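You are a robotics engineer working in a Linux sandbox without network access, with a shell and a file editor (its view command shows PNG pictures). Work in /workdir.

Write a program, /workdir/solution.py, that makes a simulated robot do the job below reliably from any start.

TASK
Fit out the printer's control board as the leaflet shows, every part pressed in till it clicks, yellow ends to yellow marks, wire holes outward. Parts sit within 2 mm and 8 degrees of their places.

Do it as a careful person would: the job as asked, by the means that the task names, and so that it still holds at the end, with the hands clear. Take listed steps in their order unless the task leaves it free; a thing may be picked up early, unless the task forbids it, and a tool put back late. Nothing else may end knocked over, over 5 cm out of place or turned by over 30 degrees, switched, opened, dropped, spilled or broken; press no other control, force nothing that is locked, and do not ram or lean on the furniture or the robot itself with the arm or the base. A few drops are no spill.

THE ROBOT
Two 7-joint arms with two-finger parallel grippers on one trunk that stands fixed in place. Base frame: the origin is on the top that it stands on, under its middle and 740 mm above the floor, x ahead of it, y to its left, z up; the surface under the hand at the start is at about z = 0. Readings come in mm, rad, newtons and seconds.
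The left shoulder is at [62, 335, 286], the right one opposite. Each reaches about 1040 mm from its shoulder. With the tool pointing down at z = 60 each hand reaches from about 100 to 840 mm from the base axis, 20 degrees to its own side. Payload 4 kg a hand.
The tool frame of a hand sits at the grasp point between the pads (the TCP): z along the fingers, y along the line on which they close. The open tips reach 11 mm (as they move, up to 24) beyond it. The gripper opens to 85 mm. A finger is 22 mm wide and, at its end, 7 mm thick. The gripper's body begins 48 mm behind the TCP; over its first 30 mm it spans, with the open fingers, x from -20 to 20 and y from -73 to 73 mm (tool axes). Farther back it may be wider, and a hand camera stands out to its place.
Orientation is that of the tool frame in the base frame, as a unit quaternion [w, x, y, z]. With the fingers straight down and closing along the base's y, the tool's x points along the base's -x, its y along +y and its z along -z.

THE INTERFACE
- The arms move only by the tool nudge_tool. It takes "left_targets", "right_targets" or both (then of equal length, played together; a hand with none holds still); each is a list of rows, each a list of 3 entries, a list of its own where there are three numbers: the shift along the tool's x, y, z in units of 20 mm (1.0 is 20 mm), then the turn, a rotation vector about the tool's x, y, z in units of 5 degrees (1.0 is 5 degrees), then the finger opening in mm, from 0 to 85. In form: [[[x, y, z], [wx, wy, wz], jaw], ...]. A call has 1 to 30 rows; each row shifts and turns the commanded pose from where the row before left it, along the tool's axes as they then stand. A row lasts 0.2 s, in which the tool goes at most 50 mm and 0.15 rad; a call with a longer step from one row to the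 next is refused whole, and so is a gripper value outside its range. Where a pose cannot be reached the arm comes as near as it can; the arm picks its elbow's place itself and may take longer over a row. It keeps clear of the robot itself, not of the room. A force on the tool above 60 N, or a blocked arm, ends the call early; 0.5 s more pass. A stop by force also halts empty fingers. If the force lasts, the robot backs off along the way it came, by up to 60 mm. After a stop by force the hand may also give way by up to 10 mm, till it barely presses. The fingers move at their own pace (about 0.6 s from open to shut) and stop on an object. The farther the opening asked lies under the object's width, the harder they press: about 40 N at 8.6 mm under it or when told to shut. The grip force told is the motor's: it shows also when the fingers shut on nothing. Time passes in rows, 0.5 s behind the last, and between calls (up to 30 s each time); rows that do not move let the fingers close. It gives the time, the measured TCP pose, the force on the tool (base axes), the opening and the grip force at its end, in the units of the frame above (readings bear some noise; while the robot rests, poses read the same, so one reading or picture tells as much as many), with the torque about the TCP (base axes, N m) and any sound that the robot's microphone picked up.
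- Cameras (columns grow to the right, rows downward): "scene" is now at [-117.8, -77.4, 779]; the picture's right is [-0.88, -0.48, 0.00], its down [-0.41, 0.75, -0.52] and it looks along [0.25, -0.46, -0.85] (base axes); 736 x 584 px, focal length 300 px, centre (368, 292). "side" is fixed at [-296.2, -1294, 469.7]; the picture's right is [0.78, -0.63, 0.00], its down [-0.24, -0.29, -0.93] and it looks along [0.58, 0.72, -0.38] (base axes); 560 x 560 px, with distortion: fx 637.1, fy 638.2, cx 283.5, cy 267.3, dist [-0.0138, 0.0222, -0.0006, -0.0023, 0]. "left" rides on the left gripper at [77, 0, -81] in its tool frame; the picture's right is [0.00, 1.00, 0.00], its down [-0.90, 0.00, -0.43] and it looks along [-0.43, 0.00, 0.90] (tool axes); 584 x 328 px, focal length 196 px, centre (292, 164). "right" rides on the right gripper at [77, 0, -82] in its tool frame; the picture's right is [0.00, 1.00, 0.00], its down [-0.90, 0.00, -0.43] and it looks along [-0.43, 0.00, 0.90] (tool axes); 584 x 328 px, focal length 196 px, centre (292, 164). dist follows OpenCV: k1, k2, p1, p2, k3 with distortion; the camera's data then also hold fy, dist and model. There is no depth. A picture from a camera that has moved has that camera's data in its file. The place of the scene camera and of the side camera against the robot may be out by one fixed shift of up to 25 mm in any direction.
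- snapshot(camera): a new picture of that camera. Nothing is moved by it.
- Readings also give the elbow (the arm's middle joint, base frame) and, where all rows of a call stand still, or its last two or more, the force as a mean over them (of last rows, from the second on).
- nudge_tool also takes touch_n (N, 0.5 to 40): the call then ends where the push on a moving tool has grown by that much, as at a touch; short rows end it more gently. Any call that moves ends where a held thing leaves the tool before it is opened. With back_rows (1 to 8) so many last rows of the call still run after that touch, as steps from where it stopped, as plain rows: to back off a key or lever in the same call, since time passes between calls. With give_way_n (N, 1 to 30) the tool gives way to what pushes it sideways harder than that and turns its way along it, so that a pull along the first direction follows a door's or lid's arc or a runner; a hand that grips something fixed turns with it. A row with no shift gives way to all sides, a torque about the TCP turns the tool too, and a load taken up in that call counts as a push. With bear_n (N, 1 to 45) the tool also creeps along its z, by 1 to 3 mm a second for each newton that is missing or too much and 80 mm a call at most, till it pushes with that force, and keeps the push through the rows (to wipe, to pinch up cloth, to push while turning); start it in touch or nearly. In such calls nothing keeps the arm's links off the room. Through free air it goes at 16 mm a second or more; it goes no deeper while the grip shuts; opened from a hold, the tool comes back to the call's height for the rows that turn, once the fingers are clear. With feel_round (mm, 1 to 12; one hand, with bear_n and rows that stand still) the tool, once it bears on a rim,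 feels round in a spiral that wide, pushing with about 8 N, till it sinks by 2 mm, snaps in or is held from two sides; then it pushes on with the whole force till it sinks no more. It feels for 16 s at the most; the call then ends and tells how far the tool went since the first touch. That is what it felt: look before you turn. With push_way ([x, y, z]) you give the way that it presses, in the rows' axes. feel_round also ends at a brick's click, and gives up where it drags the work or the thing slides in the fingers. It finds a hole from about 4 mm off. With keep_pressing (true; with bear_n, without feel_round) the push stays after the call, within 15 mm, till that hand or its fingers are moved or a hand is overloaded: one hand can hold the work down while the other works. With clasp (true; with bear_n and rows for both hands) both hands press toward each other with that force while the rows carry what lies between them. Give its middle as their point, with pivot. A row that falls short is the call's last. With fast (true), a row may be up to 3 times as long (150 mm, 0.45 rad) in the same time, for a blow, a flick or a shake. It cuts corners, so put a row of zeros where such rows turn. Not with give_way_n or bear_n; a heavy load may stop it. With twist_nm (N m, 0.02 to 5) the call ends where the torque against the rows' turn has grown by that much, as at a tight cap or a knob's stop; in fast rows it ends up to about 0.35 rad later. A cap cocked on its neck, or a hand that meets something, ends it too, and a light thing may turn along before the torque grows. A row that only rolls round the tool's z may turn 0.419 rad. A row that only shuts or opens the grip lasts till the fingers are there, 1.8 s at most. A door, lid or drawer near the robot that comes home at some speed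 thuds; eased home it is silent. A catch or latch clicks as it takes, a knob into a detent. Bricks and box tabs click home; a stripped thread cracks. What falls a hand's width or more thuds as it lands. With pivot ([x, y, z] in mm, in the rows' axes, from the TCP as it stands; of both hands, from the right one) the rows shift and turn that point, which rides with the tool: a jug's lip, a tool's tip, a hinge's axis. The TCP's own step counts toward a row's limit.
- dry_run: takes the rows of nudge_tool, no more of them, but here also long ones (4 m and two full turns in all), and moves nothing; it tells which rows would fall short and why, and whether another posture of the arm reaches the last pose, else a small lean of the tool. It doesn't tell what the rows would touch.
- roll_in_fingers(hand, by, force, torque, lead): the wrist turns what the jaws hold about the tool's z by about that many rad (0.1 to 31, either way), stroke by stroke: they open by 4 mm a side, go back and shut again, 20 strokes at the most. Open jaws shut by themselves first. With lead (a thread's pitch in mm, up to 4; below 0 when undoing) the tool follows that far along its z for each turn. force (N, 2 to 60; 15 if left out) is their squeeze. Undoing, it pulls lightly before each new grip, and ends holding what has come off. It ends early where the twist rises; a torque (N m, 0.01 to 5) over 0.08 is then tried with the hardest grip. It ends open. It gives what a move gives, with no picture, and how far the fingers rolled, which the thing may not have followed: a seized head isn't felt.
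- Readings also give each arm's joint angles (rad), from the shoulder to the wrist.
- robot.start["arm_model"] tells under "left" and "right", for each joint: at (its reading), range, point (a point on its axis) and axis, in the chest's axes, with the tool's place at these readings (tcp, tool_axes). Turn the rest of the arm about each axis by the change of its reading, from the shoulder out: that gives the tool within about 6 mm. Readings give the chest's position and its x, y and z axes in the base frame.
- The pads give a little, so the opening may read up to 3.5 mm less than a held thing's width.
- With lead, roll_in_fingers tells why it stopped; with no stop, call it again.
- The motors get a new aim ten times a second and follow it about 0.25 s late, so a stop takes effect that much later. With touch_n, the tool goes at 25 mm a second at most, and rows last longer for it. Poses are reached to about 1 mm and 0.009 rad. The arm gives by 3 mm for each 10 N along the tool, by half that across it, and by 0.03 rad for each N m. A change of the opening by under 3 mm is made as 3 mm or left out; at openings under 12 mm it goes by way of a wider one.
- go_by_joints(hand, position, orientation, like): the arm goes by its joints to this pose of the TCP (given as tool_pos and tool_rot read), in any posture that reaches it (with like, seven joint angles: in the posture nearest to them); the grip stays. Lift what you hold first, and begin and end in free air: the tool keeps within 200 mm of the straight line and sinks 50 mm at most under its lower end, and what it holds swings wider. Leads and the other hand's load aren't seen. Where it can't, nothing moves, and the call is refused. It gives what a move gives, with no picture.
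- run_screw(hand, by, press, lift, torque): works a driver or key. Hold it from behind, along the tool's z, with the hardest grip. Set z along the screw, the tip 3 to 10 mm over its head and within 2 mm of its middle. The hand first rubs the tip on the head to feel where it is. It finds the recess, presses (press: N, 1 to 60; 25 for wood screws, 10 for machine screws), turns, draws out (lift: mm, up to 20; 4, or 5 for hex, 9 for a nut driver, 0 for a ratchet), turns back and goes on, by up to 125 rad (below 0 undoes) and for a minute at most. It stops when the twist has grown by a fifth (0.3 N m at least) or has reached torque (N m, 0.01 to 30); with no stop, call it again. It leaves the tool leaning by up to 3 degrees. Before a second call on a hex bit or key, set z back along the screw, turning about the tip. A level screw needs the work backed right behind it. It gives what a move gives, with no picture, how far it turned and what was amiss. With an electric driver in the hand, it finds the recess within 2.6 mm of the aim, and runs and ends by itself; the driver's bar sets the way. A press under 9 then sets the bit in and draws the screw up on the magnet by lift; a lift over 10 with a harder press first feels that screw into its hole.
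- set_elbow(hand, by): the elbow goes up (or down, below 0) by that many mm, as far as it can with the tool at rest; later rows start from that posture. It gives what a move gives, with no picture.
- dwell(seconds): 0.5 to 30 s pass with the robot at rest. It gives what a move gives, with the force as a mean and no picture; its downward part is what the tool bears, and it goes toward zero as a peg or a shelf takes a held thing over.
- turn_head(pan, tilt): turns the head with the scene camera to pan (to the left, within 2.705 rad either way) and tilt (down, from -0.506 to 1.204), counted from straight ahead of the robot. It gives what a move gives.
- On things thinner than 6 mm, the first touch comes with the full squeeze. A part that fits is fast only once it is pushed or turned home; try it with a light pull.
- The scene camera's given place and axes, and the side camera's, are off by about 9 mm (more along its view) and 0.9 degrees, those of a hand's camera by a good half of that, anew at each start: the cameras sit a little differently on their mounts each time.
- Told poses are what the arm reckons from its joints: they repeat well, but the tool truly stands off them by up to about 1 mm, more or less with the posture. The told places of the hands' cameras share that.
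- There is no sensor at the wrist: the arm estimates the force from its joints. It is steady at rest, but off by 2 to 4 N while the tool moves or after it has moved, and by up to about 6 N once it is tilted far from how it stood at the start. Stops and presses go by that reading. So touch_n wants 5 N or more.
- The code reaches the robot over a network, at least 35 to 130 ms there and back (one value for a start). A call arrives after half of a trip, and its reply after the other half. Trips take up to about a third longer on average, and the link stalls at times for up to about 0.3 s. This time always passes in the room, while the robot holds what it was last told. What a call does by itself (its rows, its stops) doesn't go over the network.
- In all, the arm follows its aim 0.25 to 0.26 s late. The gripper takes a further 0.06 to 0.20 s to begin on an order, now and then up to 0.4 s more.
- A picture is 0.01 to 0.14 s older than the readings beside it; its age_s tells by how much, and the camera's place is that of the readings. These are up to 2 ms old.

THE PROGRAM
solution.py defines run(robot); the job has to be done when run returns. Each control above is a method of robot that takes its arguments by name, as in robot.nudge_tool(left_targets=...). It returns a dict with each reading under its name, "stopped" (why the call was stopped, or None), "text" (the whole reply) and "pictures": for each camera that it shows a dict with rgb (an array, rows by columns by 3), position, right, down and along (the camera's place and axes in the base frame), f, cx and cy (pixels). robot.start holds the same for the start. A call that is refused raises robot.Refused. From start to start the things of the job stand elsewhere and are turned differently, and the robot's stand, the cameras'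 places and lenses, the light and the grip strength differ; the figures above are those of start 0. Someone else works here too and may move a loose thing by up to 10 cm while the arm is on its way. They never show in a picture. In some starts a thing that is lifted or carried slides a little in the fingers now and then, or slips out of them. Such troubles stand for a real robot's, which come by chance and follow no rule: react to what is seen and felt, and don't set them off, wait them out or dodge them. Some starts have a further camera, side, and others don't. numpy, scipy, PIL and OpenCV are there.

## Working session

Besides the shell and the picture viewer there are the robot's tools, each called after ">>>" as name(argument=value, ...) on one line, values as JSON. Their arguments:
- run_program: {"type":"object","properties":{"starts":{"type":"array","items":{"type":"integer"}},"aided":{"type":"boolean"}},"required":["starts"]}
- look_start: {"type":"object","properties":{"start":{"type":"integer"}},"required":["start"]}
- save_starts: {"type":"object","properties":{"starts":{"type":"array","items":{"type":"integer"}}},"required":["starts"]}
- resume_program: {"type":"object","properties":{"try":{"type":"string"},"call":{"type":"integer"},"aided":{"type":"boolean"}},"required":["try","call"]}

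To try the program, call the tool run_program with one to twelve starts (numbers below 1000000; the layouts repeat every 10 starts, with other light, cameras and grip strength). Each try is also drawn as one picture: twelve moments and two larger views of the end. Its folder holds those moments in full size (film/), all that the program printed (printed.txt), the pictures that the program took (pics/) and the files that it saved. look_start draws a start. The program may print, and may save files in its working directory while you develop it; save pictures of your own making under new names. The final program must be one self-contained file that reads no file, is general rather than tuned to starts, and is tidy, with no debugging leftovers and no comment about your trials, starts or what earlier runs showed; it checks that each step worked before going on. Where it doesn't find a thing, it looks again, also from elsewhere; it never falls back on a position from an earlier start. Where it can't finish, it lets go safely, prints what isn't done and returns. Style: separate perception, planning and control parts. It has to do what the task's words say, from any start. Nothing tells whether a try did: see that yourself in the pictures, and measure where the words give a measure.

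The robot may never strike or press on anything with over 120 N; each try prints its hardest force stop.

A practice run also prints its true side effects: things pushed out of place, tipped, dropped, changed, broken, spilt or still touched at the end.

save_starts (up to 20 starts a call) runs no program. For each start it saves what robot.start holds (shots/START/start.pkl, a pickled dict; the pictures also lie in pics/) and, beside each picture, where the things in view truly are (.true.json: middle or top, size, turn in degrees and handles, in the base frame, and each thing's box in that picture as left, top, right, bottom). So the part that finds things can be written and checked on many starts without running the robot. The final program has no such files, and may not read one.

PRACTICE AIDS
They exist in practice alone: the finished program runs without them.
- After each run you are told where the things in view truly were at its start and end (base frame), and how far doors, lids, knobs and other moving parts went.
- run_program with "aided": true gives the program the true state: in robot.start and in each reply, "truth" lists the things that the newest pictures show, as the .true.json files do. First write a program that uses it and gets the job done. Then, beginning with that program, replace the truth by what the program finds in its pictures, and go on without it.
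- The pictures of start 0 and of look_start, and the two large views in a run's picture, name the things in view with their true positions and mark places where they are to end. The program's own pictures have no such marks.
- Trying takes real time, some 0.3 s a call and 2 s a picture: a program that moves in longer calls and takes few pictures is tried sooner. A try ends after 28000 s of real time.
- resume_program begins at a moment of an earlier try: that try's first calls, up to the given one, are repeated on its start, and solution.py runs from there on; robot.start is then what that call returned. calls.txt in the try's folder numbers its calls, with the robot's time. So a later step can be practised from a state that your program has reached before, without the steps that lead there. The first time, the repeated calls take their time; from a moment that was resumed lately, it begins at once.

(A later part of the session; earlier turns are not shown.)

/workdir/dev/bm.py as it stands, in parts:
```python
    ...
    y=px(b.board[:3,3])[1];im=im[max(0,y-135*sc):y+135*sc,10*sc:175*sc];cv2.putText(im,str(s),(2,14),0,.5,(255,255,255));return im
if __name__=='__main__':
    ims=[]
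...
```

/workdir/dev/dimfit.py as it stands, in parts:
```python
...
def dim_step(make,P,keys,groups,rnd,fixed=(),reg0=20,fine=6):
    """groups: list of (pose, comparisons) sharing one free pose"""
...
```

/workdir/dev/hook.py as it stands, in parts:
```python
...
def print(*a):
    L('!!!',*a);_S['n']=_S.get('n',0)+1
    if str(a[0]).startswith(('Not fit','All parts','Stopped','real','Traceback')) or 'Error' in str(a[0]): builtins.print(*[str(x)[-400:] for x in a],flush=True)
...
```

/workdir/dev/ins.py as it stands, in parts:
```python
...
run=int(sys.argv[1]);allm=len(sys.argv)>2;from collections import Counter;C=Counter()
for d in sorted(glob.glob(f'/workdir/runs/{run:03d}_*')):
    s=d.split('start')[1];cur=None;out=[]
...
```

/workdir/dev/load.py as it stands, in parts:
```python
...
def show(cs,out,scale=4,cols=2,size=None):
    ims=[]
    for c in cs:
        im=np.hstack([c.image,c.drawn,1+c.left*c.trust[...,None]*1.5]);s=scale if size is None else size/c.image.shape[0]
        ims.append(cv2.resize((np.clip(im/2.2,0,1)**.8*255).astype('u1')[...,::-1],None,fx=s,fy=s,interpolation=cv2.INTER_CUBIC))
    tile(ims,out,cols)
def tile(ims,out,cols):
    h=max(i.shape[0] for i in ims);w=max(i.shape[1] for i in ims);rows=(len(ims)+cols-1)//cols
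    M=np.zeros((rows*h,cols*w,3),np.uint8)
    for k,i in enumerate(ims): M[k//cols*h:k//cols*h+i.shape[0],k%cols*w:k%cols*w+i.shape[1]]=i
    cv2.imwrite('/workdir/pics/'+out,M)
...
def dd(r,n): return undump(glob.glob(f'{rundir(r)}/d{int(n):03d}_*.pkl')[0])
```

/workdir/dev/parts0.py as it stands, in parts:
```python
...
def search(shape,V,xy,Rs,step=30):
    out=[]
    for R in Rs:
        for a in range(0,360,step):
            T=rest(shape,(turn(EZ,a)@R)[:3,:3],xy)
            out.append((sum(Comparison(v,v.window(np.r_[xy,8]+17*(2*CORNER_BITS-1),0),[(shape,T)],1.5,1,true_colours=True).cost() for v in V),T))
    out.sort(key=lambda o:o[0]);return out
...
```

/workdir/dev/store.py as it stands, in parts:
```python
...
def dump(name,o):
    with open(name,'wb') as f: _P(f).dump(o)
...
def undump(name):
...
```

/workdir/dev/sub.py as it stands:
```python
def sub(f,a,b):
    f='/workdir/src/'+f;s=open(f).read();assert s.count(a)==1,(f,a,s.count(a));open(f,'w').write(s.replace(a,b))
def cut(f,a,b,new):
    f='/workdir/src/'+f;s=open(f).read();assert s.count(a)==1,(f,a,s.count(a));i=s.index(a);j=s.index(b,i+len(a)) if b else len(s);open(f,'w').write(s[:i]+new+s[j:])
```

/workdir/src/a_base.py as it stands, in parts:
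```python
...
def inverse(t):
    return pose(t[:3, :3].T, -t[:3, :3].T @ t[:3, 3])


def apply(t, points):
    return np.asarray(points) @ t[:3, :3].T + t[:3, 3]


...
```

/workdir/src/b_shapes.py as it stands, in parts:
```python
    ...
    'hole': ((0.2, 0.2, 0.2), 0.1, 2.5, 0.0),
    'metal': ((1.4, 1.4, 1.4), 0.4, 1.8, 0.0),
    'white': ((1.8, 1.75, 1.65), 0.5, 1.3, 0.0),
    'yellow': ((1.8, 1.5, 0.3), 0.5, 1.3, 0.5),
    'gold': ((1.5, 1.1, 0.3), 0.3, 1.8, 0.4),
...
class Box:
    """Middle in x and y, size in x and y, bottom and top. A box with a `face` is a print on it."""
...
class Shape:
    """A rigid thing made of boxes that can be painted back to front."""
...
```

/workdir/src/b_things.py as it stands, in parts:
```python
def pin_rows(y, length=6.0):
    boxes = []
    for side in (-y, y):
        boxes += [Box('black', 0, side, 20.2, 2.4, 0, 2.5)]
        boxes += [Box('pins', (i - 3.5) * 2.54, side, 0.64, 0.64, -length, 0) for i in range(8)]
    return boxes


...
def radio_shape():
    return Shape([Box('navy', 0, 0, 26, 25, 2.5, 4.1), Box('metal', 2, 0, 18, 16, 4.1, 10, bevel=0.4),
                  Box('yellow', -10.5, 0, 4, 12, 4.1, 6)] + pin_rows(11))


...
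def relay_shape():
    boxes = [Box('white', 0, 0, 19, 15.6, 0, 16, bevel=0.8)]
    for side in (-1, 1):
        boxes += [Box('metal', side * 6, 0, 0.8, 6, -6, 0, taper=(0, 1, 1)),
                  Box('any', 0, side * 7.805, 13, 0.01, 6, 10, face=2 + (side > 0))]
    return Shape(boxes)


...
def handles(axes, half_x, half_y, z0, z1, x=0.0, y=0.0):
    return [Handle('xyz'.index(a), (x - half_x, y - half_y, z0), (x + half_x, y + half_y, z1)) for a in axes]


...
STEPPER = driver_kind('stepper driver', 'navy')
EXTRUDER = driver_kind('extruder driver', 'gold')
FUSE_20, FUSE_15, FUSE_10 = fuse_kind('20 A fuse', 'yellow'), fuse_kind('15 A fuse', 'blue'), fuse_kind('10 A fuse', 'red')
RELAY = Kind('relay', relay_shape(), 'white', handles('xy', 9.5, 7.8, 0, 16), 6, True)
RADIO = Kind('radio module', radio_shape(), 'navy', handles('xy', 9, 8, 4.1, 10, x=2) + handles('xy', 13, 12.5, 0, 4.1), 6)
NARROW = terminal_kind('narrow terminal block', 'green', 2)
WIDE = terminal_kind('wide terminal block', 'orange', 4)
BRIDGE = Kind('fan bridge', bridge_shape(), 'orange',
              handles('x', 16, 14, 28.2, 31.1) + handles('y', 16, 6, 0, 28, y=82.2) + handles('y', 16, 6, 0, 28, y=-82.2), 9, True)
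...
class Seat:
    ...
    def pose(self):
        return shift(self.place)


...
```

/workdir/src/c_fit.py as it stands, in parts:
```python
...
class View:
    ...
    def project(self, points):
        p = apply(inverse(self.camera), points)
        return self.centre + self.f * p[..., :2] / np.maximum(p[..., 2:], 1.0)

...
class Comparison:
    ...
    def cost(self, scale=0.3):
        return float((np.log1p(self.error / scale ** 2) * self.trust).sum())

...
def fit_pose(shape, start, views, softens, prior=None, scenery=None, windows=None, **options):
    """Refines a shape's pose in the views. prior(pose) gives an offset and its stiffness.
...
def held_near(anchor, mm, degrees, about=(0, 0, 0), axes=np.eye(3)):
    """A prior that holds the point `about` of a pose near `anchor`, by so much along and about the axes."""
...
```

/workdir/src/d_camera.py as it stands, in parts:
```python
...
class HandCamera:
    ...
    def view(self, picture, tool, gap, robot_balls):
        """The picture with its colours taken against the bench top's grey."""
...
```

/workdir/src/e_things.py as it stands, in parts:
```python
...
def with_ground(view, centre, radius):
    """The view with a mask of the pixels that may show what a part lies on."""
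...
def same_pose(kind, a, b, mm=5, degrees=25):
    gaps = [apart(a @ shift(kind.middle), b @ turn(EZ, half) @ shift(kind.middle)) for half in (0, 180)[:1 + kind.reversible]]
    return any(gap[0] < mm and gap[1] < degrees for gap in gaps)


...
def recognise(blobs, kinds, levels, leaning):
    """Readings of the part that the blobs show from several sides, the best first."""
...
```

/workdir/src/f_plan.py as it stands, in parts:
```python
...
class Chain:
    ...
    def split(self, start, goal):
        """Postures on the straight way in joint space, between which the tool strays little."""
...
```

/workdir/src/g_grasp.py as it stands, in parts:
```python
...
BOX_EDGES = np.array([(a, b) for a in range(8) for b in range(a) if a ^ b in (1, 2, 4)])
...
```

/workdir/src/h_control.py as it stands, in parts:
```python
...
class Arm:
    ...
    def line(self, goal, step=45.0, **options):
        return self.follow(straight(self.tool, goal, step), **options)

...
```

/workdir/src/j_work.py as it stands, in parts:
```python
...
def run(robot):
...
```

```bash
cd /workdir/dev; cat > rc.py <<'E'
# rc.py run.start:n,... size [draw]  -> crops round the recognised part
from load import *
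import sys
def crops(spec,size,half=20,model=False,maxv=5):
    r,n=spec.split(':');(blobs,kinds,levels,leaning),R=dd(r,n);c=apply(R[0].pose,R[0].kind.middle);out=[]
    for b in blobs[:maxv]:
        v=b.view;u=v.project(c);s=half*v.f/apply(inverse(v.camera),c)[2]
        M=np.array([[size/2/s,0,size/2-u[0]*size/2/s],[0,size/2/s,size/2-u[1]*size/2/s]])
        im=cv2.warpAffine((np.clip(v.rgb/2.6,0,1)*255).astype('u1')[...,::-1],M,(size,size),flags=cv2.INTER_CUBIC)
        if model:
            for cs in apply(R[0].pose,R[0].kind.shape.corners):
                p=v.project(cs)@M[:,:2].T+M[:,2]
                for a,b_ in BOX_EDGES: cv2.line(im,np.rint(p[a]).astype(int).tolist(),np.rint(p[b_]).astype(int).tolist(),(0,255,0),1)
        cv2.putText(im,f'{spec} v{v.n}',(3,14),0,.45,(0,255,255),1);out.append(im)
    return out
if __name__=='__main__':
    ims=[]
    for s in sys.argv[1].split(','): ims+=crops(s,int(sys.argv[2]),model=len(sys.argv)>3,maxv=3)
    tile(ims,'m.png',6 if len(ims)>6 else 3)
E
grep "REC" ../runs/017_*/log.txt | grep -i "TRUE plug-in" | sed 's/.*start//; s/.log.txt:  REC d/:/; s/_rec.*TRUE plug-in relay//' | tr '\n' ';' | cut -c1-3000; python3 rc.py 17.10:186,17.11:197,17.12:200,17.13:210,17.17:248,17.18:151 260
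```

```text
10:186 d[-3.4 -0.7 -3.7] yaw-164.0 tilt90;10:187 d[-3.5 -0.8 -3.5] yaw-164.0 tilt90;10:197 d[ 0.3 -0.5 -0.2] yaw90.0 tilt0;10:198 d[ 0.4 -0.5 -6.3] yaw90.0 tilt0;10:199 d[ 0.2 -0.3 -0.3] yaw90.0 tilt0;10:200 d[ 0.2 -0.2 -6.6] yaw90.0 tilt0;11:200 d[-0.6  0.1  0.6] yaw-48.0 tilt90;11:201 d[ 1.5 -2.1 -2.5] yaw-48.0 tilt90;11:210 d[-0.5  0.6  0.2] yaw94.0 tilt0;12:132 d[ 1.   3.8 -3.2] yaw79.0 tilt90;12:136 d[ 1.1  3.2 -4. ] yaw81.0 tilt90;12:143 d[ 1.  -0.1 -0.7] yaw0.0 tilt180;12:144 d[ 4.4 -3.5 -2.1] yaw0.0 tilt180;12:145 d[3.9 0.1 2. ] yaw0.0 tilt180;12:146 d[-2.2 -2.5 -0.2] yaw0.0 tilt180;12:158 d[-3.5 -0.4  2.2] yaw0.0 tilt180;12:159 d[-3.5 -0.4  2.2] yaw0.0 tilt180;12:160 d[-0.7  1.3  3. ] yaw0.0 tilt180;12:161 d[-0.6  1.5  2.1] yaw0.0 tilt180;13:079 d[-0.2  3.1 -1.7] yaw90.0 tilt90;13:219 d[ 0.5  3.1 -3.2] yaw87.0 tilt90;13:238 d[-0.   0.5 -0. ] yaw-30.0 tilt180;13:241 d[0.1 0.3 0.1] yaw-30.0 tilt180;13:248 d[ 0.3 -0.7  0.3] yaw105.0 tilt90;13:249 d[ 0.4 -0.6  0.2] yaw105.0 tilt90;13:252 d[0.7 0.4 1.4] yaw105.0 tilt90;13:253 d[ 1.4 -2.4 -1.5] yaw105.0 tilt90;13:254 d[ 1.  -3.1 -2.3] yaw105.0 tilt90;13:255 d[ 0.7 -0.2 -1.6] yaw105.0 tilt90;13:256 d[ 0.5 -0.3  1.3] yaw105.0 tilt90;13:257 d[ 0.6 -0.3  1.3] yaw105.0 tilt90;13:258 d[ 0.2 -0.   0.8] yaw105.0 tilt90;13:259 d[ 0.2 -0.   0.8] yaw105.0 tilt90;13:262 d[ 0.3 -0.5  0.3] yaw105.0 tilt90;13:263 d[ 0.4 -0.4  0.2] yaw105.0 tilt90;14:151 d[ 2.6 -1.7 -2.4] yaw-55.0 tilt90;14:155 d[ 3.3 -2.8 -2.6] yaw-53.0 tilt90;14:158 d[ 2.3 -2.3 -2.2] yaw-53.0 tilt90;14:162 d[ 2.2 -1.5 -2.5] yaw-47.0 tilt90;14:171 d[ 1.3 -0.3  0.8] yaw165.0 tilt180;14:181 d[-1.9  1.1 -1.4] yaw165.0 tilt90;14:189 d[-2.7  0.8 -2.4] yaw164.0 tilt90;14:196 d[-0.3 -1.   1. ] yaw-89.0 tilt180;14:199 d[-0.4 -0.3  0.4] yaw-89.0 tilt180;14:200 d[-0.4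 -0.4  0.4] yaw-89.0 tilt180;14:203 d[-0.  -0.7  1. ] yaw-89.0 tilt180;14:210 d[ 0.5 -3.6 -1.6] yaw91.0 tilt90;14:217 d[ 0.6 -0.4  1. ] yaw90.0 tilt0;15:145 d[-3.3 -3.2  0.9] yaw175.0 tilt90;15:164 d[-0.2 -0.3  0.5] yaw175.0 tilt90;15:165 d[-3.4 -0.  -2.2] yaw175.0 tilt90;15:176 d[0.5 0.2 0.6] yaw-62.0 tilt90;15:177 d[ 2.1 -2.5 -2.5] yaw-62.0 tilt90;15:181 d[ 1.6 -3.  -2.8] yaw-64.0 tilt90;15:185 d[ 1.1 -3.  -2.2] yaw-64.0 tilt90;15:189 d[ 1.2 -2.3 -2.2] yaw-67.0 tilt90;15:193 d[ 0.3 -0.2  1.1] yaw-69.0 tilt90;15:194 d[ 1.5 -3.1 -2.2] yaw-69.0 tilt90;15:201 d[-0.   0.3  0.1] yaw-30.0 tilt180;15:208 d[ 3.  -1.6 -3. ] yaw-30.0 tilt90;15:226 d[-0.4 -0.8  0.4] yaw135.0 tilt180;16:433 d[ 46.6 -51.1   4.2] yaw-84.0 tilt90;16:436 d[ 46.6 -51.1   4.2] yaw-84.0 tilt90;16:437 d[ 46.6 -51.1   4.2] yaw-84.0 tilt90;16:438 d[  4.8   2.3 -12.6] yaw-84.0 tilt90;16:439 d[  0.2   5.9 -12.6] yaw-84.0 tilt90;16:440 d[  0.2   5.9 -12.6] yaw-84.0 tilt90;16:441 d[  0.2   5.9 -12.6] yaw-84.0 tilt90;16:446 d[ 68.4 -34.2   0.2] yaw-84.0 tilt90;16:447 d[ 68.4 -34.2   0.2] yaw-84.0 tilt90;16:448 d[-2.2  2.5 -6.7] yaw-84.0 tilt90;16:449 d[ 10.4  -8.9 -14.5] yaw-84.0 tilt90;16:450 d[ 10.4  -8.9 -14.5] yaw-84.0 tilt90;Traceback (most recent call last):
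  File "/workdir/dev/rc.py", line 18, in <module>
    for s in sys.argv[1].split(','): ims+=crops(s,int(sys.argv[2]),model=len(sys.argv)>3,maxv=3)
                                          ~~~~~^^^^^^^^^^^^^^^^^^^^^^^^^^^^^^^^^^^^^^^^^^^^^^^^^
  File "/workdir/dev/rc.py", line 5, in crops
    r,n=spec.split(':');(blobs,kinds,levels,leaning),R=dd(r,n);c=apply(R[0].pose,R[0].kind.middle);out=[]
                        ^^^^^^^^^^^^^^^^^^^^^^^^^^^^^^
ValueError: too many values to unpack (expected 2)
```

```bash
cd /workdir/dev; sed -i 's/def dd(r,n): return undump(glob.glob(f.{rundir(r)}\/d{int(n):03d}_\*.pkl.)\[0\])/def dd(r,n): return undump(glob.glob(f"{rundir(r)}\/d{int(n):03d}_*.pkl")[0])/' load.py; ls ../runs/017_start18/d151*;  python3 rc.py 17.10:186,17.10:197,17.11:200,17.11:210,17.13:248,17.13:238,17.14:151,17.14:196 260
```

```text
../runs/017_start18/d151_conf.pkl
```

View /workdir/pics/m.png

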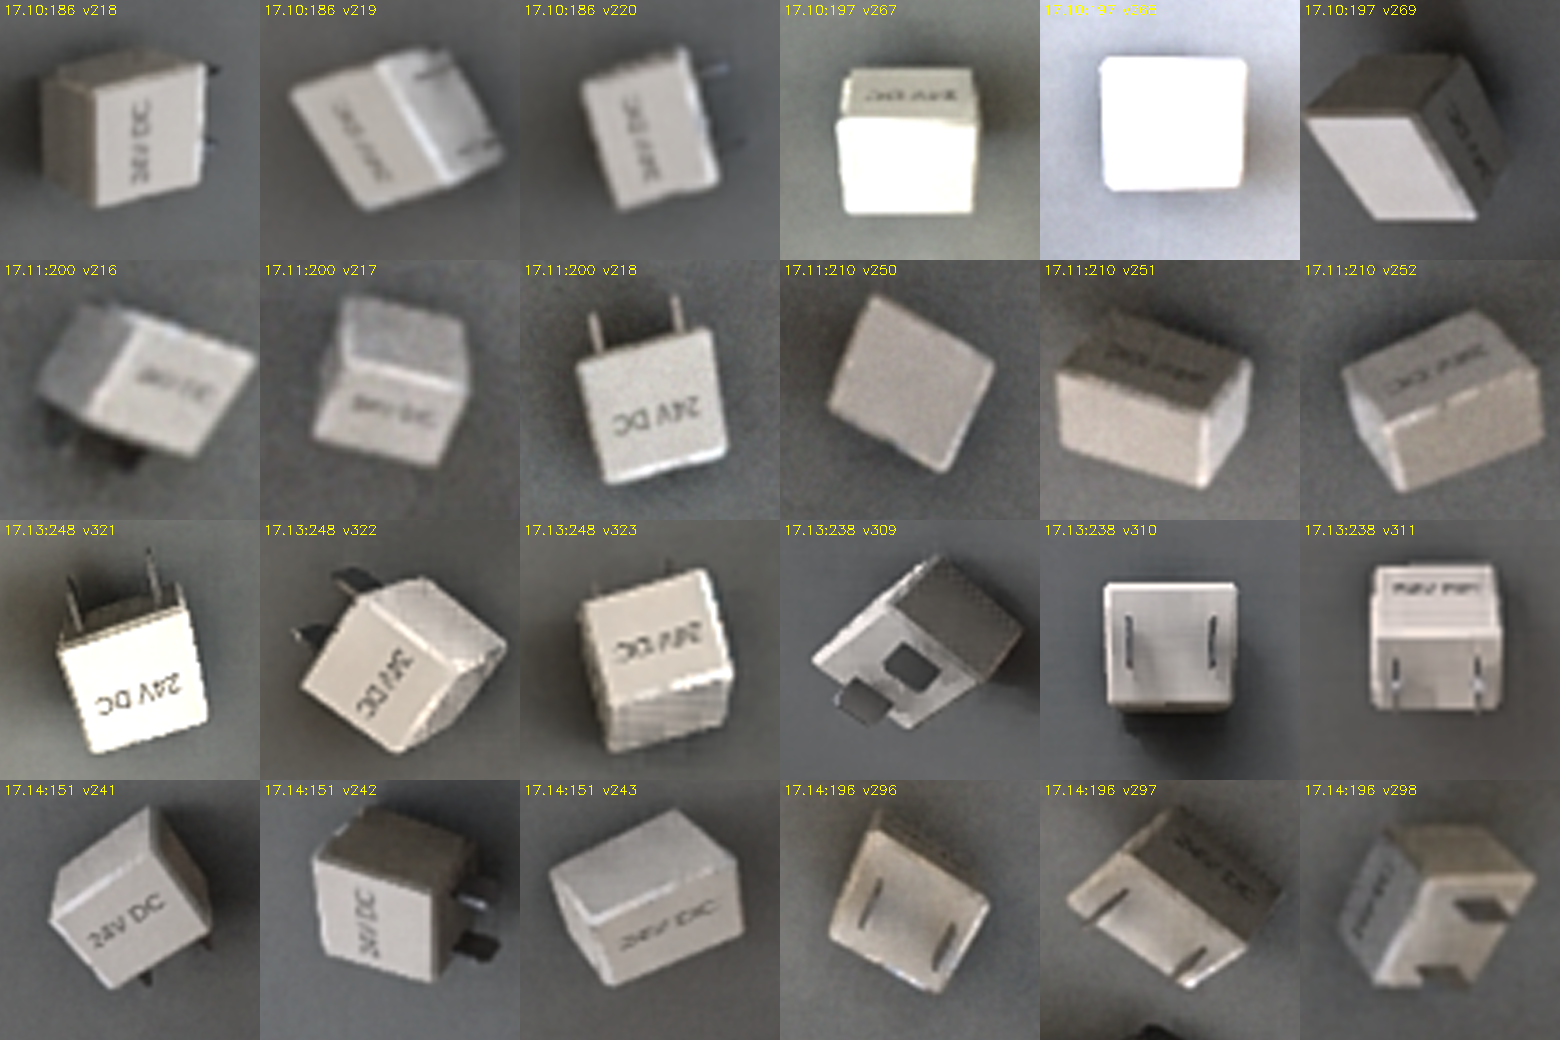

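```bash
cd /workdir/dev; sed -i "s/def crops(spec,size,half=20/def crops(spec,size,half=int(os.environ.get('H',20))/" rc.py; H=24 python3 rc.py 17.10:188,17.11:220,17.12:48,17.17:159,17.18:176,17.15:68 260 1
```

```text
(no output)
```

View /workdir/pics/m.png

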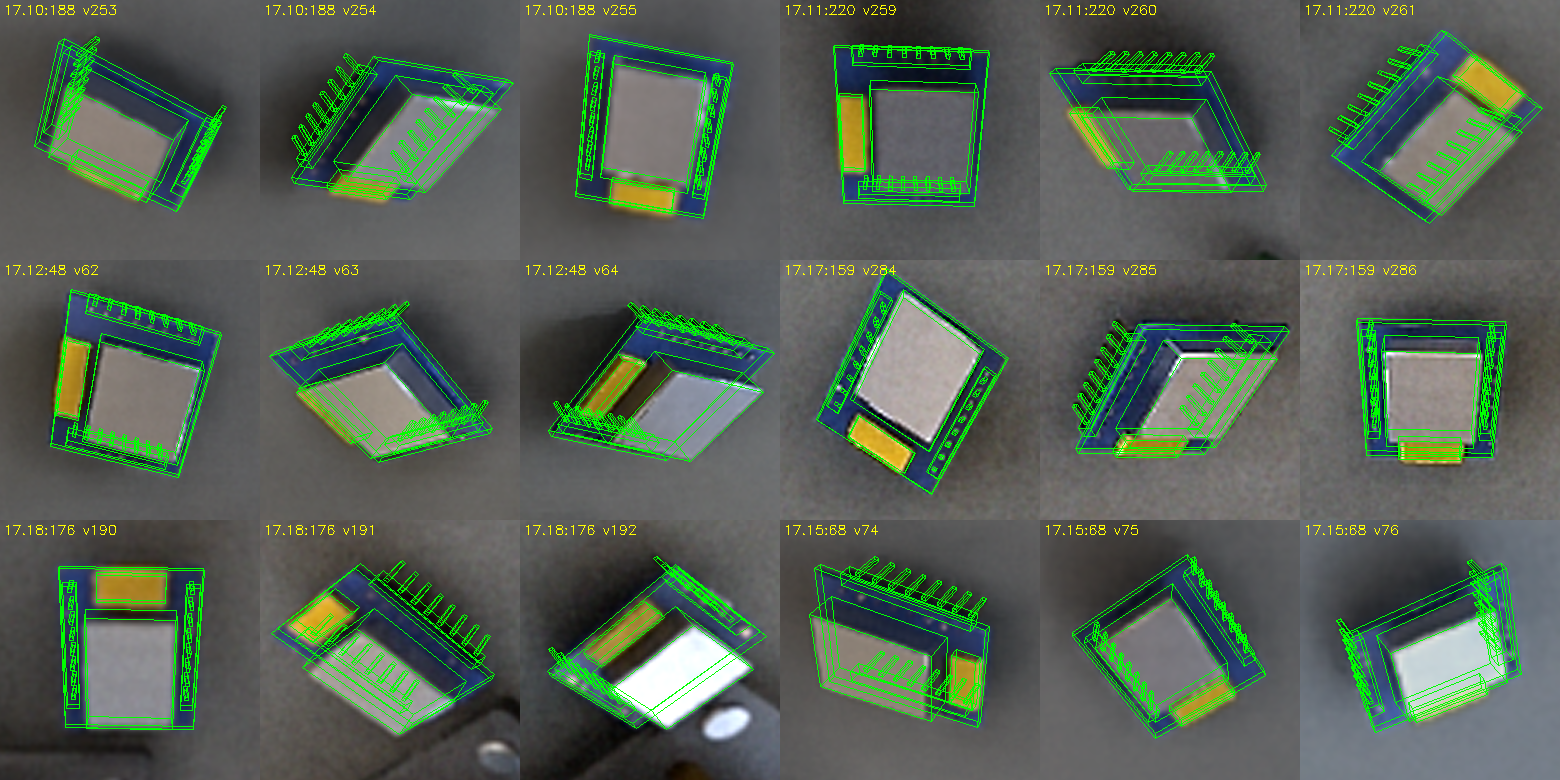

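```bash
cd /workdir/dev; cat > parts2.py <<'E'
from dimfit import *
import sys
def radio(P):
    return Shape([Box('navy', 0, 0, P['L'], P['W'], 2.5, P['pt']), Box('metal', P['cx'], 0, P['cl'], P['cw'], P['pt'], P['ct'], bevel=0.4),
                  Box('yellow', P['yx'], 0, P['yl'], P['yw'], P['pt'], P['yt'])] + pin_rows(11))
def relay(P):
    boxes = [Box('white', 0, 0, P['L'], P['W'], 0, P['H'], bevel=0.8)]
    for side in (-1, 1):
        boxes += [Box('metal', side * P['px'], 0, P['pt'], P['pw'], -6, 0, taper=(0, 1, 1)),
                  Box('black', 0, side * (P['W']/2+.005), P['tl'], 0.01, P['tz']-P['th']/2, P['tz']+P['th']/2, face=2 + (side > 0))]
    return Shape(boxes)
if sys.argv[1]=='radio':
    make=radio;P=dict(L=26,W=25,pt=4.1,cx=2,cl=17,cw=16,ct=10,yx=-10.5,yl=4,yw=12,yt=6);specs='17.10:188,17.11:220,17.12:48,17.17:159,17.18:176,17.15:68,17.13:78,17.12:57,17.17:166'
else:
    make=relay;P=dict(L=19,W=15.6,H=16,px=6,pt=.8,pw=6,tl=13,tz=8.5,th=2.5);specs='17.10:199,17.11:200,17.11:210,17.13:248,17.13:238,17.14:196,17.15:176,17.15:201,17.14:217,17.13:262,17.15:164'
data=[]
for s in specs.split(','):
    (blobs,kinds,_,_),R=dd(*s.split(':'));c=apply(R[0].pose,R[0].kind.middle);k=R[0].kind
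    data.append([R[0].pose,[with_ground(b.view,c,20) for b in blobs if b.whole]])
keys=list(P)
for rnd in range(9):
    S=make(P);groups=[]
    for d in data:
        d[0],_,cs=fit_pose(S,d[0],d[1],[0.3,0],held_near(d[0],(3,3,.4),(.3,.3,5),k.middle));groups.append((d[0],cs))
    m=dim_step(make,P,keys,groups,rnd)
    print(round(sum(c.cost() for _,cs in groups for c in cs)),{a:round(b,2) for a,b in P.items()})
show([cs[i] for _,cs in groups for i in (0,2)][:12],'m.png',size=170,cols=3)
E
(python3 parts2.py relay > /tmp/relay.txt; cp ../pics/m.png ../pics/m2.png) & python3 - <<'E'
E
wait; cat /tmp/relay.txt | tail -3; python3 parts2.py radio | tail -3
```

```text
24621 {'L': 18.95, 'W': 15.59, 'H': 15.8, 'px': 5.98, 'pt': 0.74, 'pw': 6.07, 'tl': 12.18, 'tz': 9.04, 'th': 2.04}
24654 {'L': 18.94, 'W': 15.59, 'H': 15.83, 'px': 5.98, 'pt': 0.73, 'pw': 6.07, 'tl': 12.13, 'tz': 9.07, 'th': 2.04}
24664 {'L': 18.94, 'W': 15.59, 'H': 15.79, 'px': 5.98, 'pt': 0.74, 'pw': 6.06, 'tl': 12.14, 'tz': 9.05, 'th': 2.02}
28060 {'L': 25.66, 'W': 24.02, 'pt': 4.25, 'cx': 2.25, 'cl': 16.94, 'cw': 15.96, 'ct': 10.19, 'yx': -10.63, 'yl': 4.44, 'yw': 11.75, 'yt': 6.24}
28091 {'L': 25.63, 'W': 23.92, 'pt': 4.32, 'cx': 2.34, 'cl': 16.93, 'cw': 15.98, 'ct': 10.26, 'yx': -10.57, 'yl': 4.44, 'yw': 11.72, 'yt': 6.34}
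27983 {'L': 25.64, 'W': 23.92, 'pt': 4.32, 'cx': 2.29, 'cl': 16.93, 'cw': 15.95, 'ct': 10.22, 'yx': -10.61, 'yl': 4.45, 'yw': 11.76, 'yt': 6.31}
```

View /workdir/pics/m.png

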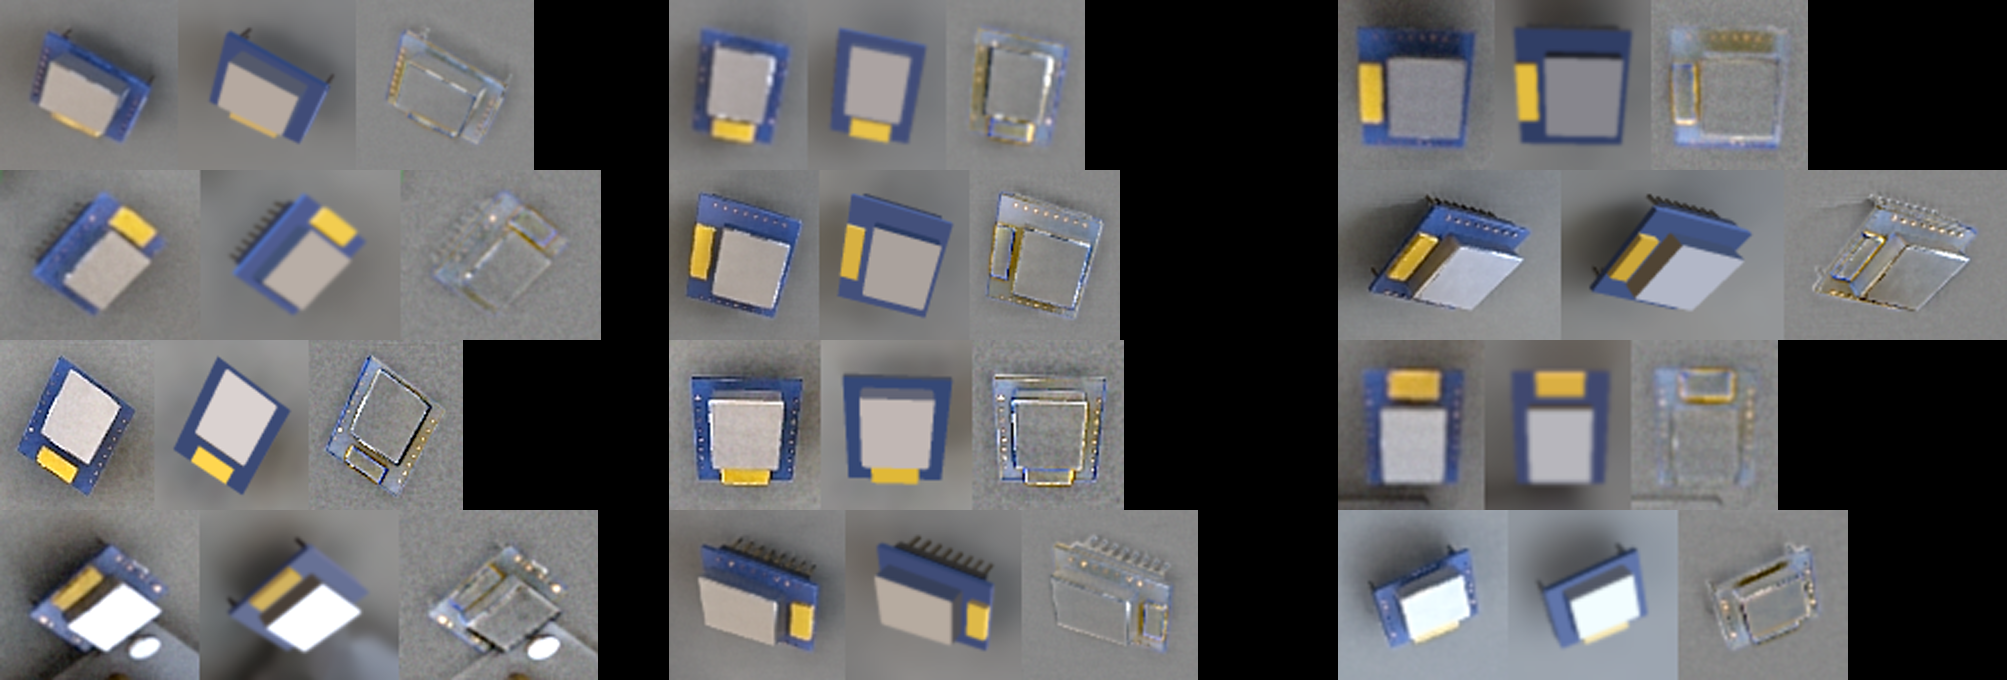

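View /workdir/pics/m2.png

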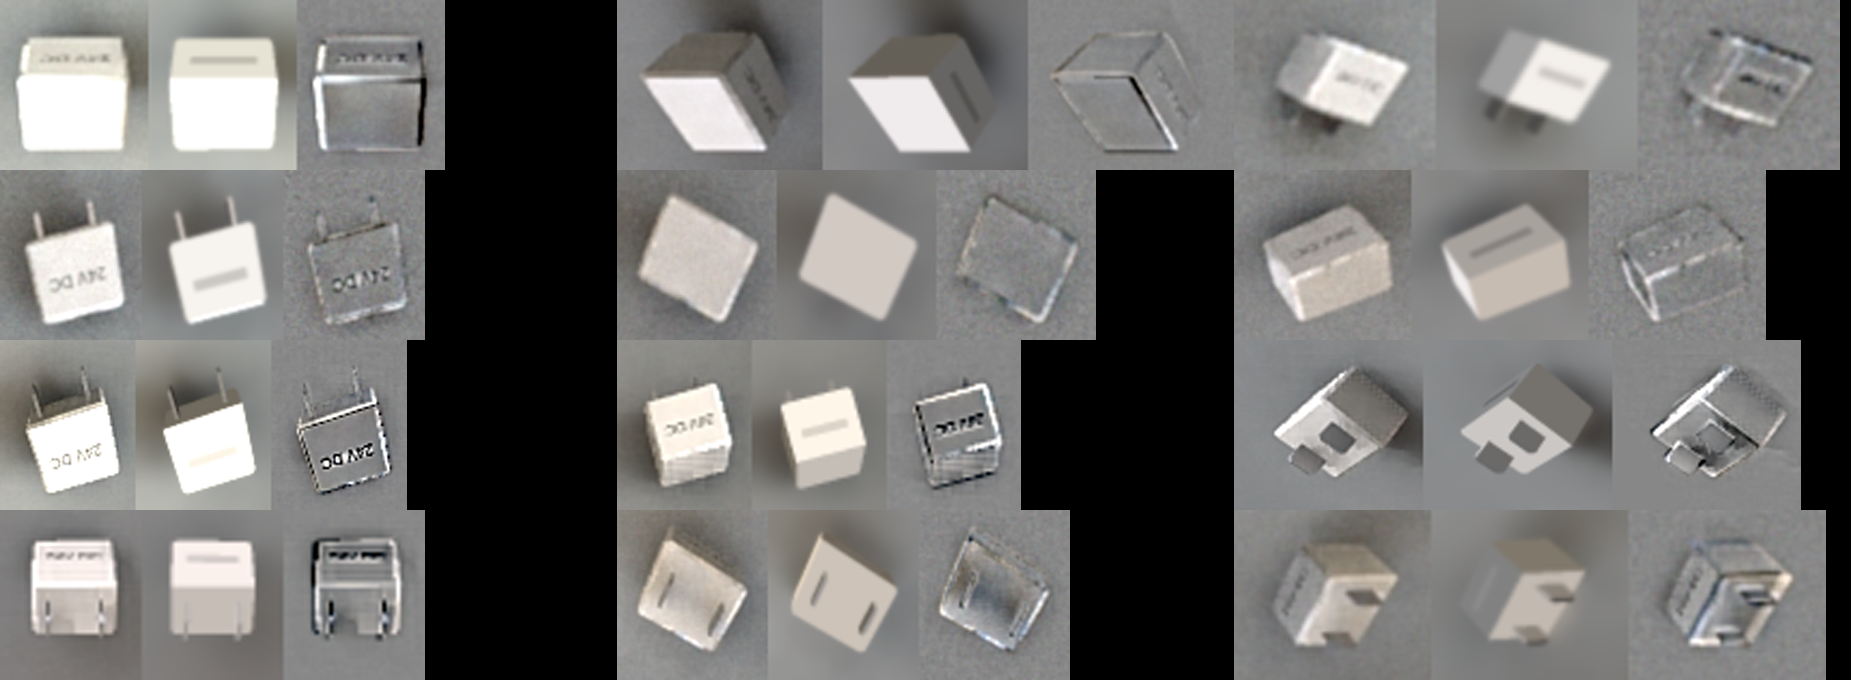

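```bash
cd /workdir/dev; python3 - <<'E'
from sub import *
sub('b_things.py',"""    return Shape([Box('navy', 0, 0, 26, 25, 2.5, 4.1), Box('metal', 2, 0, 18, 16, 4.1, 10, bevel=0.4),
                  Box('yellow', -10.5, 0, 4, 12, 4.1, 6)] + pin_rows(11))""",
"""    return Shape([Box('navy', 0, 0, 25.7, 24.2, 2.5, 4.2), Box('metal', 2.3, 0, 17, 16, 4.2, 10.2, bevel=0.4),
                  Box('yellow', -10.6, 0, 4.4, 11.8, 4.2, 6.3)] + pin_rows(11))""")
sub('b_things.py',"Box('any', 0, side * 7.805, 13, 0.01, 6, 10, face=2 + (side > 0))]","Box('print', 0, side * 7.805, 12.2, 0.01, 7.9, 10.1, face=2 + (side > 0))]")
sub('b_things.py',"handles('xy', 9, 8, 4.1, 10, x=2) + handles('xy', 13, 12.5, 0, 4.1), 6)","handles('xy', 8.5, 8, 4.2, 10.2, x=2.3) + handles('xy', 12.85, 12.2, 0, 4.2), 6)")
sub('b_shapes.py',"""    'metal': ((1.4, 1.4, 1.4), 0.4, 1.8, 0.0),
    'white': ((1.8, 1.75, 1.65), 0.5, 1.3, 0.0),
""","""    'metal': ((1.4, 1.4, 1.4), 0.22, 2.0, 0.0),
    'white': ((1.8, 1.75, 1.65), 0.3, 1.8, 0.0),
    'print': ((1.2, 1.17, 1.1), 0.3, 2.2, 0.0),
""")
E
cat > t_rec.py <<'E'
# t_rec.py RUN [name filter] [new]  -> regression over recognise dumps
from load import *
import sys,re
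from multiprocessing import Pool
NAMES={STEPPER:'stepper',EXTRUDER:'extruder',FUSE_20:'blade',FUSE_15:'blade',FUSE_10:'blade',RELAY:'plug-in',RADIO:'radio',NARROW:'narrow',WIDE:'wide',BRIDGE:'fan'}
def judge(r,truths):
    c=apply(r.pose,r.kind.middle);t=min(truths,key=lambda t:np.linalg.norm(np.array(t['centre'])-c))
    d=np.array(t['centre'])-c;tilt=np.degrees(np.arccos(r.pose[2,2].clip(-1,1)))
    yaw=np.degrees(np.arctan2(r.pose[1,1],r.pose[0,1])) if r.kind is not BRIDGE else 0
    return t,d,tilt,(t['yaw']-yaw+180)%360-180
def one(a):
    f,new=a;(blobs,kinds,levels,leaning),R=undump(f);t0=time.time()
    if new: R=recognise(blobs,kinds,levels,leaning)
    truths=[t for b in blobs for t in (b.view.truth or []) if 'yaw' in t]
    if not truths: return None
    t,d,tilt,dy=judge(R[0],truths)
    ok=t['name'].startswith(NAMES[R[0].kind]) and np.linalg.norm(d)<2.4 and abs(tilt-t.get('tilt',0))<12
    riv=[r for r in R[1:] if r.kind is not R[0].kind or not same_pose(R[0].kind,r.pose,R[0].pose)]
    return f.split('start')[1].replace('/d',':')[:-8],ok,t['name'],d,tilt,t.get('tilt'),dy,R[0].explained,(riv[0].cost/R[0].cost if riv else 9),len(blobs),leaning,time.time()-t0,R[0].kind.name,abs(R[0].pose[2,1])
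if __name__=='__main__':
    run=int(sys.argv[1]);flt=sys.argv[2] if len(sys.argv)>2 else '';new=len(sys.argv)>3;F=[]
    for d in sorted(glob.glob(f'/workdir/runs/{run:03d}_*')):
        for l in open(d+'/log.txt'):
            if l.startswith('  REC') and re.search(flt,l.split('TRUE')[-1]):
                if 'TRUE' in l and np.abs(np.array(re.findall(r'-?[\d.]+',re.search(r' d\[(.*?)\]',l)[1]),float)).max()>9: continue
                F.append((f'{d}/{l.split()[1]}.pkl',new))
    with Pool(2) as p: O=[o for o in p.map(one,F,1) if o]
    pickle.dump(O,open('/tmp/rec.pkl','wb'))
    for o in O:
        if not o[1] or os.environ.get('ALL'): print(o[0],'ok ' if o[1] else 'BAD',o[2][:8],o[12][:5],o[3].round(1),f'tilt {o[4]:.0f}/{o[5]} dy {o[6]:.0f} expl {o[7]:.2f} riv {o[8]:.2f} n{o[9]}','lean'*o[10])
    print(sum(o[1] for o in O),'of',len(O),'time',np.mean([o[11] for o in O]))
E
time ALL=1 python3 t_rec.py 17 plug-in new
```

```text
10:186 ok  plug-in  relay [-0.6  0.1 -0.7] tilt 90/90 dy -3 expl 0.87 riv 1.22 n3 
10:187 ok  plug-in  relay [-0.6 -0.1 -0.5] tilt 90/90 dy 57 expl 0.87 riv 1.21 n3 
10:197 ok  plug-in  relay [ 0.3 -0.5 -0. ] tilt 0/0 dy -1 expl 0.56 riv 1.35 n3 
10:198 BAD plug-in  relay [ 0.3 -0.5 -6.1] tilt 179/0 dy 179 expl 0.54 riv 1.16 n3 lean
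10:199 ok  plug-in  relay [ 0.2 -0.5 -0.2] tilt 0/0 dy -1 expl 0.65 riv 1.60 n5 
10:200 BAD plug-in  relay [ 0.2 -3.5 -3.3] tilt 90/0 dy -4 expl 0.62 riv 1.02 n5 lean
11:200 ok  plug-in  relay [-0.8  0.3  0.6] tilt 90/90 dy 107 expl 0.84 riv 1.11 n3 
11:201 ok  plug-in  relay [-0.6  0.1  0.5] tilt 90/90 dy 88 expl 0.83 riv 1.06 n5 
11:210 ok  plug-in  relay [-0.5  0.6  0.3] tilt 0/0 dy -0 expl 0.86 riv 1.98 n3 
12:132 ok  plug-in  relay [ 0.3  0.7 -0.5] tilt 90/90 dy -79 expl 0.72 riv 1.06 n3 
12:136 ok  plug-in  relay [ 0.5  0.1 -1.1] tilt 90/90 dy -38 expl 0.77 riv 1.14 n3 
12:143 ok  plug-in  relay [ 0.9 -0.  -0.5] tilt 180/180 dy 180 expl 0.61 riv 1.33 n3 
12:144 ok  plug-in  relay [ 0.9 -0.  -0.5] tilt 180/180 dy 180 expl 0.61 riv 1.82 n3 lean
12:145 BAD plug-in  relay [3.9 0.3 2.4] tilt 90/180 dy -135 expl 0.50 riv 1.05 n5 
12:146 ok  plug-in  relay [ 0.9  0.1 -0.7] tilt 180/180 dy 180 expl 0.63 riv 1.83 n5 lean
12:158 ok  plug-in  relay [-0.3 -0.2 -0.7] tilt 179/180 dy 179 expl 0.70 riv 1.40 n3 
12:159 ok  plug-in  relay [-0.4 -0.2 -0.8] tilt 179/180 dy 179 expl 0.70 riv 1.40 n3 lean
12:160 ok  plug-in  relay [-0.4 -0.2 -0.6] tilt 180/180 dy 179 expl 0.70 riv 1.39 n5 
12:161 ok  plug-in  relay [-0.4 -0.2 -0.6] tilt 179/180 dy 180 expl 0.70 riv 1.39 n5 lean
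13:079 ok  plug-in  relay [-0.4  0.2  1.5] tilt 90/90 dy -60 expl 0.80 riv 1.11 n2 
13:219 ok  plug-in  relay [ 0.2  0.2 -0.1] tilt 90/90 dy -53 expl 0.75 riv 1.07 n3 
13:238 ok  plug-in  relay [0.  0.4 0. ] tilt 180/180 dy -179 expl 0.62 riv 1.13 n3 
13:241 ok  plug-in  relay [0.  0.3 0.3] tilt 180/180 dy -180 expl 0.66 riv 1.21 n3 
13:248 ok  plug-in  relay [ 0.3 -0.7  0.4] tilt 90/90 dy -55 expl 0.80 riv 1.10 n3 
13:249 ok  plug-in  relay [ 0.4 -0.6  0.3] tilt 90/90 dy -108 expl 0.79 riv 1.07 n5 
13:252 ok  plug-in  relay [0.5 0.4 1.2] tilt 90/90 dy -21 expl 0.37 riv 1.03 n3 
13:253 ok  plug-in  relay [0.5 0.5 1.2] tilt 90/90 dy 163 expl 0.37 riv 1.11 n3 lean
13:254 ok  plug-in  relay [0.4 0.  0.8] tilt 90/90 dy -64 expl 0.44 riv 1.04 n5 
13:255 ok  plug-in  relay [ 0.4 -0.   0.8] tilt 90/90 dy 116 expl 0.44 riv 1.13 n5 lean
13:256 ok  plug-in  relay [ 0.7 -0.1  0.7] tilt 90/90 dy 6 expl 0.36 riv 1.02 n3 
13:257 ok  plug-in  relay [ 0.7 -0.1  0.7] tilt 90/90 dy 0 expl 0.37 riv 1.02 n3 lean
13:258 ok  plug-in  relay [ 0.5 -0.1  0.2] tilt 90/90 dy -58 expl 0.45 riv 1.03 n4 
13:259 ok  plug-in  relay [ 0.5 -0.   0.2] tilt 90/90 dy 129 expl 0.45 riv 1.03 n4 lean
13:262 ok  plug-in  relay [ 0.3 -0.5  0.3] tilt 90/90 dy -75 expl 0.80 riv 1.09 n3 
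13:263 ok  plug-in  relay [ 0.4 -0.4  0.2] tilt 90/90 dy -130 expl 0.79 riv 1.07 n5 
14:151 ok  plug-in  relay [0.7 0.8 0.8] tilt 90/90 dy -160 expl 0.86 riv 1.21 n3 
14:155 ok  plug-in  relay [ 1.1 -0.3  0.5] tilt 90/90 dy 129 expl 0.79 riv 1.09 n3 
14:158 ok  plug-in  relay [0.2 0.3 0.9] tilt 90/90 dy -96 expl 0.81 riv 1.14 n3 
14:162 ok  plug-in  relay [0.1 0.6 0.5] tilt 90/90 dy -167 expl 0.84 riv 1.16 n3 
14:171 ok  plug-in  relay [ 1.3 -0.3  1. ] tilt 180/180 dy 1 expl 0.76 riv 1.33 n3 
14:181 ok  plug-in  relay [0.9 0.4 1.8] tilt 90/90 dy 6 expl 0.82 riv 1.26 n3 
14:189 ok  plug-in  relay [0.2 0.  0.7] tilt 90/90 dy 1 expl 0.80 riv 1.24 n3 
14:196 ok  plug-in  relay [-0.3 -1.   1.3] tilt 180/180 dy -180 expl 0.67 riv 1.07 n3 
14:199 ok  plug-in  relay [-0.4 -0.3  0.3] tilt 179/180 dy 180 expl 0.51 riv 1.12 n3 
14:200 ok  plug-in  relay [-0.3 -0.3  0.4] tilt 180/180 dy -180 expl 0.56 riv 1.10 n4 
14:203 ok  plug-in  relay [-0.  -0.6  1.1] tilt 180/180 dy -180 expl 0.67 riv 1.09 n3 
14:210 ok  plug-in  relay [ 0.5 -0.4  1.5] tilt 90/90 dy -72 expl 0.80 riv 1.06 n3 
14:217 ok  plug-in  relay [ 0.6 -0.4  1.1] tilt 1/0 dy 1 expl 0.86 riv 1.31 n3 
15:145 ok  plug-in  relay [-0.1 -0.4  0.6] tilt 90/90 dy 36 expl 0.82 riv 2.15 n2 
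15:164 ok  plug-in  relay [-0.2 -0.3  0.4] tilt 90/90 dy 38 expl 0.83 riv 1.21 n3 
15:165 ok  plug-in  relay [-0.5 -0.3  0.7] tilt 90/90 dy -41 expl 0.82 riv 1.19 n5 
15:176 ok  plug-in  relay [0.4 0.3 0.6] tilt 90/90 dy 99 expl 0.86 riv 1.20 n3 
15:177 ok  plug-in  relay [0.6 0.2 0.5] tilt 90/90 dy 99 expl 0.84 riv 1.17 n5 
15:181 ok  plug-in  relay [ 0.1 -0.3  0.2] tilt 91/90 dy 144 expl 0.84 riv 1.12 n3 
15:185 ok  plug-in  relay [-0.3 -0.3  0.7] tilt 90/90 dy 34 expl 0.80 riv 1.11 n3 
15:189 ok  plug-in  relay [-0.   0.5  0.7] tilt 90/90 dy 132 expl 0.85 riv 1.14 n3 
15:193 ok  plug-in  relay [ 0.3 -0.2  1.2] tilt 90/90 dy 123 expl 0.86 riv 1.22 n3 
15:194 ok  plug-in  relay [ 0.3 -0.3  0.9] tilt 90/90 dy 76 expl 0.83 riv 1.12 n5 
15:201 ok  plug-in  relay [-0.1  0.3  0.3] tilt 179/180 dy -180 expl 0.71 riv 1.36 n3 
15:208 ok  plug-in  relay [ 0.3 -0.1  0.2] tilt 90/90 dy 76 expl 0.80 riv 1.10 n3 
15:226 ok  plug-in  relay [-0.4 -0.8  0.5] tilt 179/180 dy -1 expl 0.74 riv 1.36 n3 
16:448 BAD plug-in  relay [-2.3  3.6 -5.8] tilt 129/90 dy -30 expl 0.61 riv 1.06 n2 lean
16:501 BAD plug-in  relay [-2.9 -0.2 -2.2] tilt 135/90 dy 90 expl 0.73 riv 1.01 n2 lean
16:502 BAD plug-in  relay [-5.5 -2.1 -6.6] tilt 92/90 dy -93 expl 0.62 riv 1.01 n3 lean
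18:130 ok  plug-in  relay [ 0.9 -0.2 -0.3] tilt 90/90 dy -51 expl 0.85 riv 1.20 n3 
18:134 ok  plug-in  relay [ 0.9  0.5 -0.2] tilt 90/90 dy -61 expl 0.84 riv 1.18 n3 
18:137 ok  plug-in  relay [ 0.6 -0.5 -0.3] tilt 90/90 dy -32 expl 0.84 riv 1.13 n3 
18:141 ok  plug-in  relay [ 0.4 -1.4 -0.2] tilt 90/90 dy 64 expl 0.85 riv 1.14 n3 
18:145 ok  plug-in  relay [ 0.   0.2 -0.4] tilt 90/90 dy -67 expl 0.82 riv 1.14 n3 
18:152 ok  plug-in  relay [ 0.2 -0.7 -0.8] tilt 180/180 dy -180 expl 0.66 riv 1.15 n3 
18:159 ok  plug-in  relay [ 0.  -1.2 -0.8] tilt 90/90 dy -118 expl 0.80 riv 1.12 n3 
18:166 ok  plug-in  relay [ 0.1 -1.2 -1. ] tilt 1/0 dy 1 expl 0.86 riv 1.84 n3 
19:183 ok  plug-in  relay [-1.  -0.2  0.1] tilt 91/90 dy -155 expl 0.89 riv 1.21 n3 
19:184 ok  plug-in  relay [-0.9 -0.4 -0.2] tilt 91/90 dy -147 expl 0.83 riv 1.18 n5 
19:188 ok  plug-in  relay [ 1.2 -0.5  0.7] tilt 90/90 dy -67 expl 0.87 riv 1.13 n3 
19:191 ok  plug-in  relay [ 0.7 -1.5  0.6] tilt 90/90 dy -100 expl 0.80 riv 1.13 n3 
19:192 ok  plug-in  relay [ 0.6 -1.2  0.4] tilt 90/90 dy -19 expl 0.79 riv 1.11 n4 
71 of 77 time 2.2330186274144554
real	1m28.020s
user	2m50.889s
sys	0m1.200s
```

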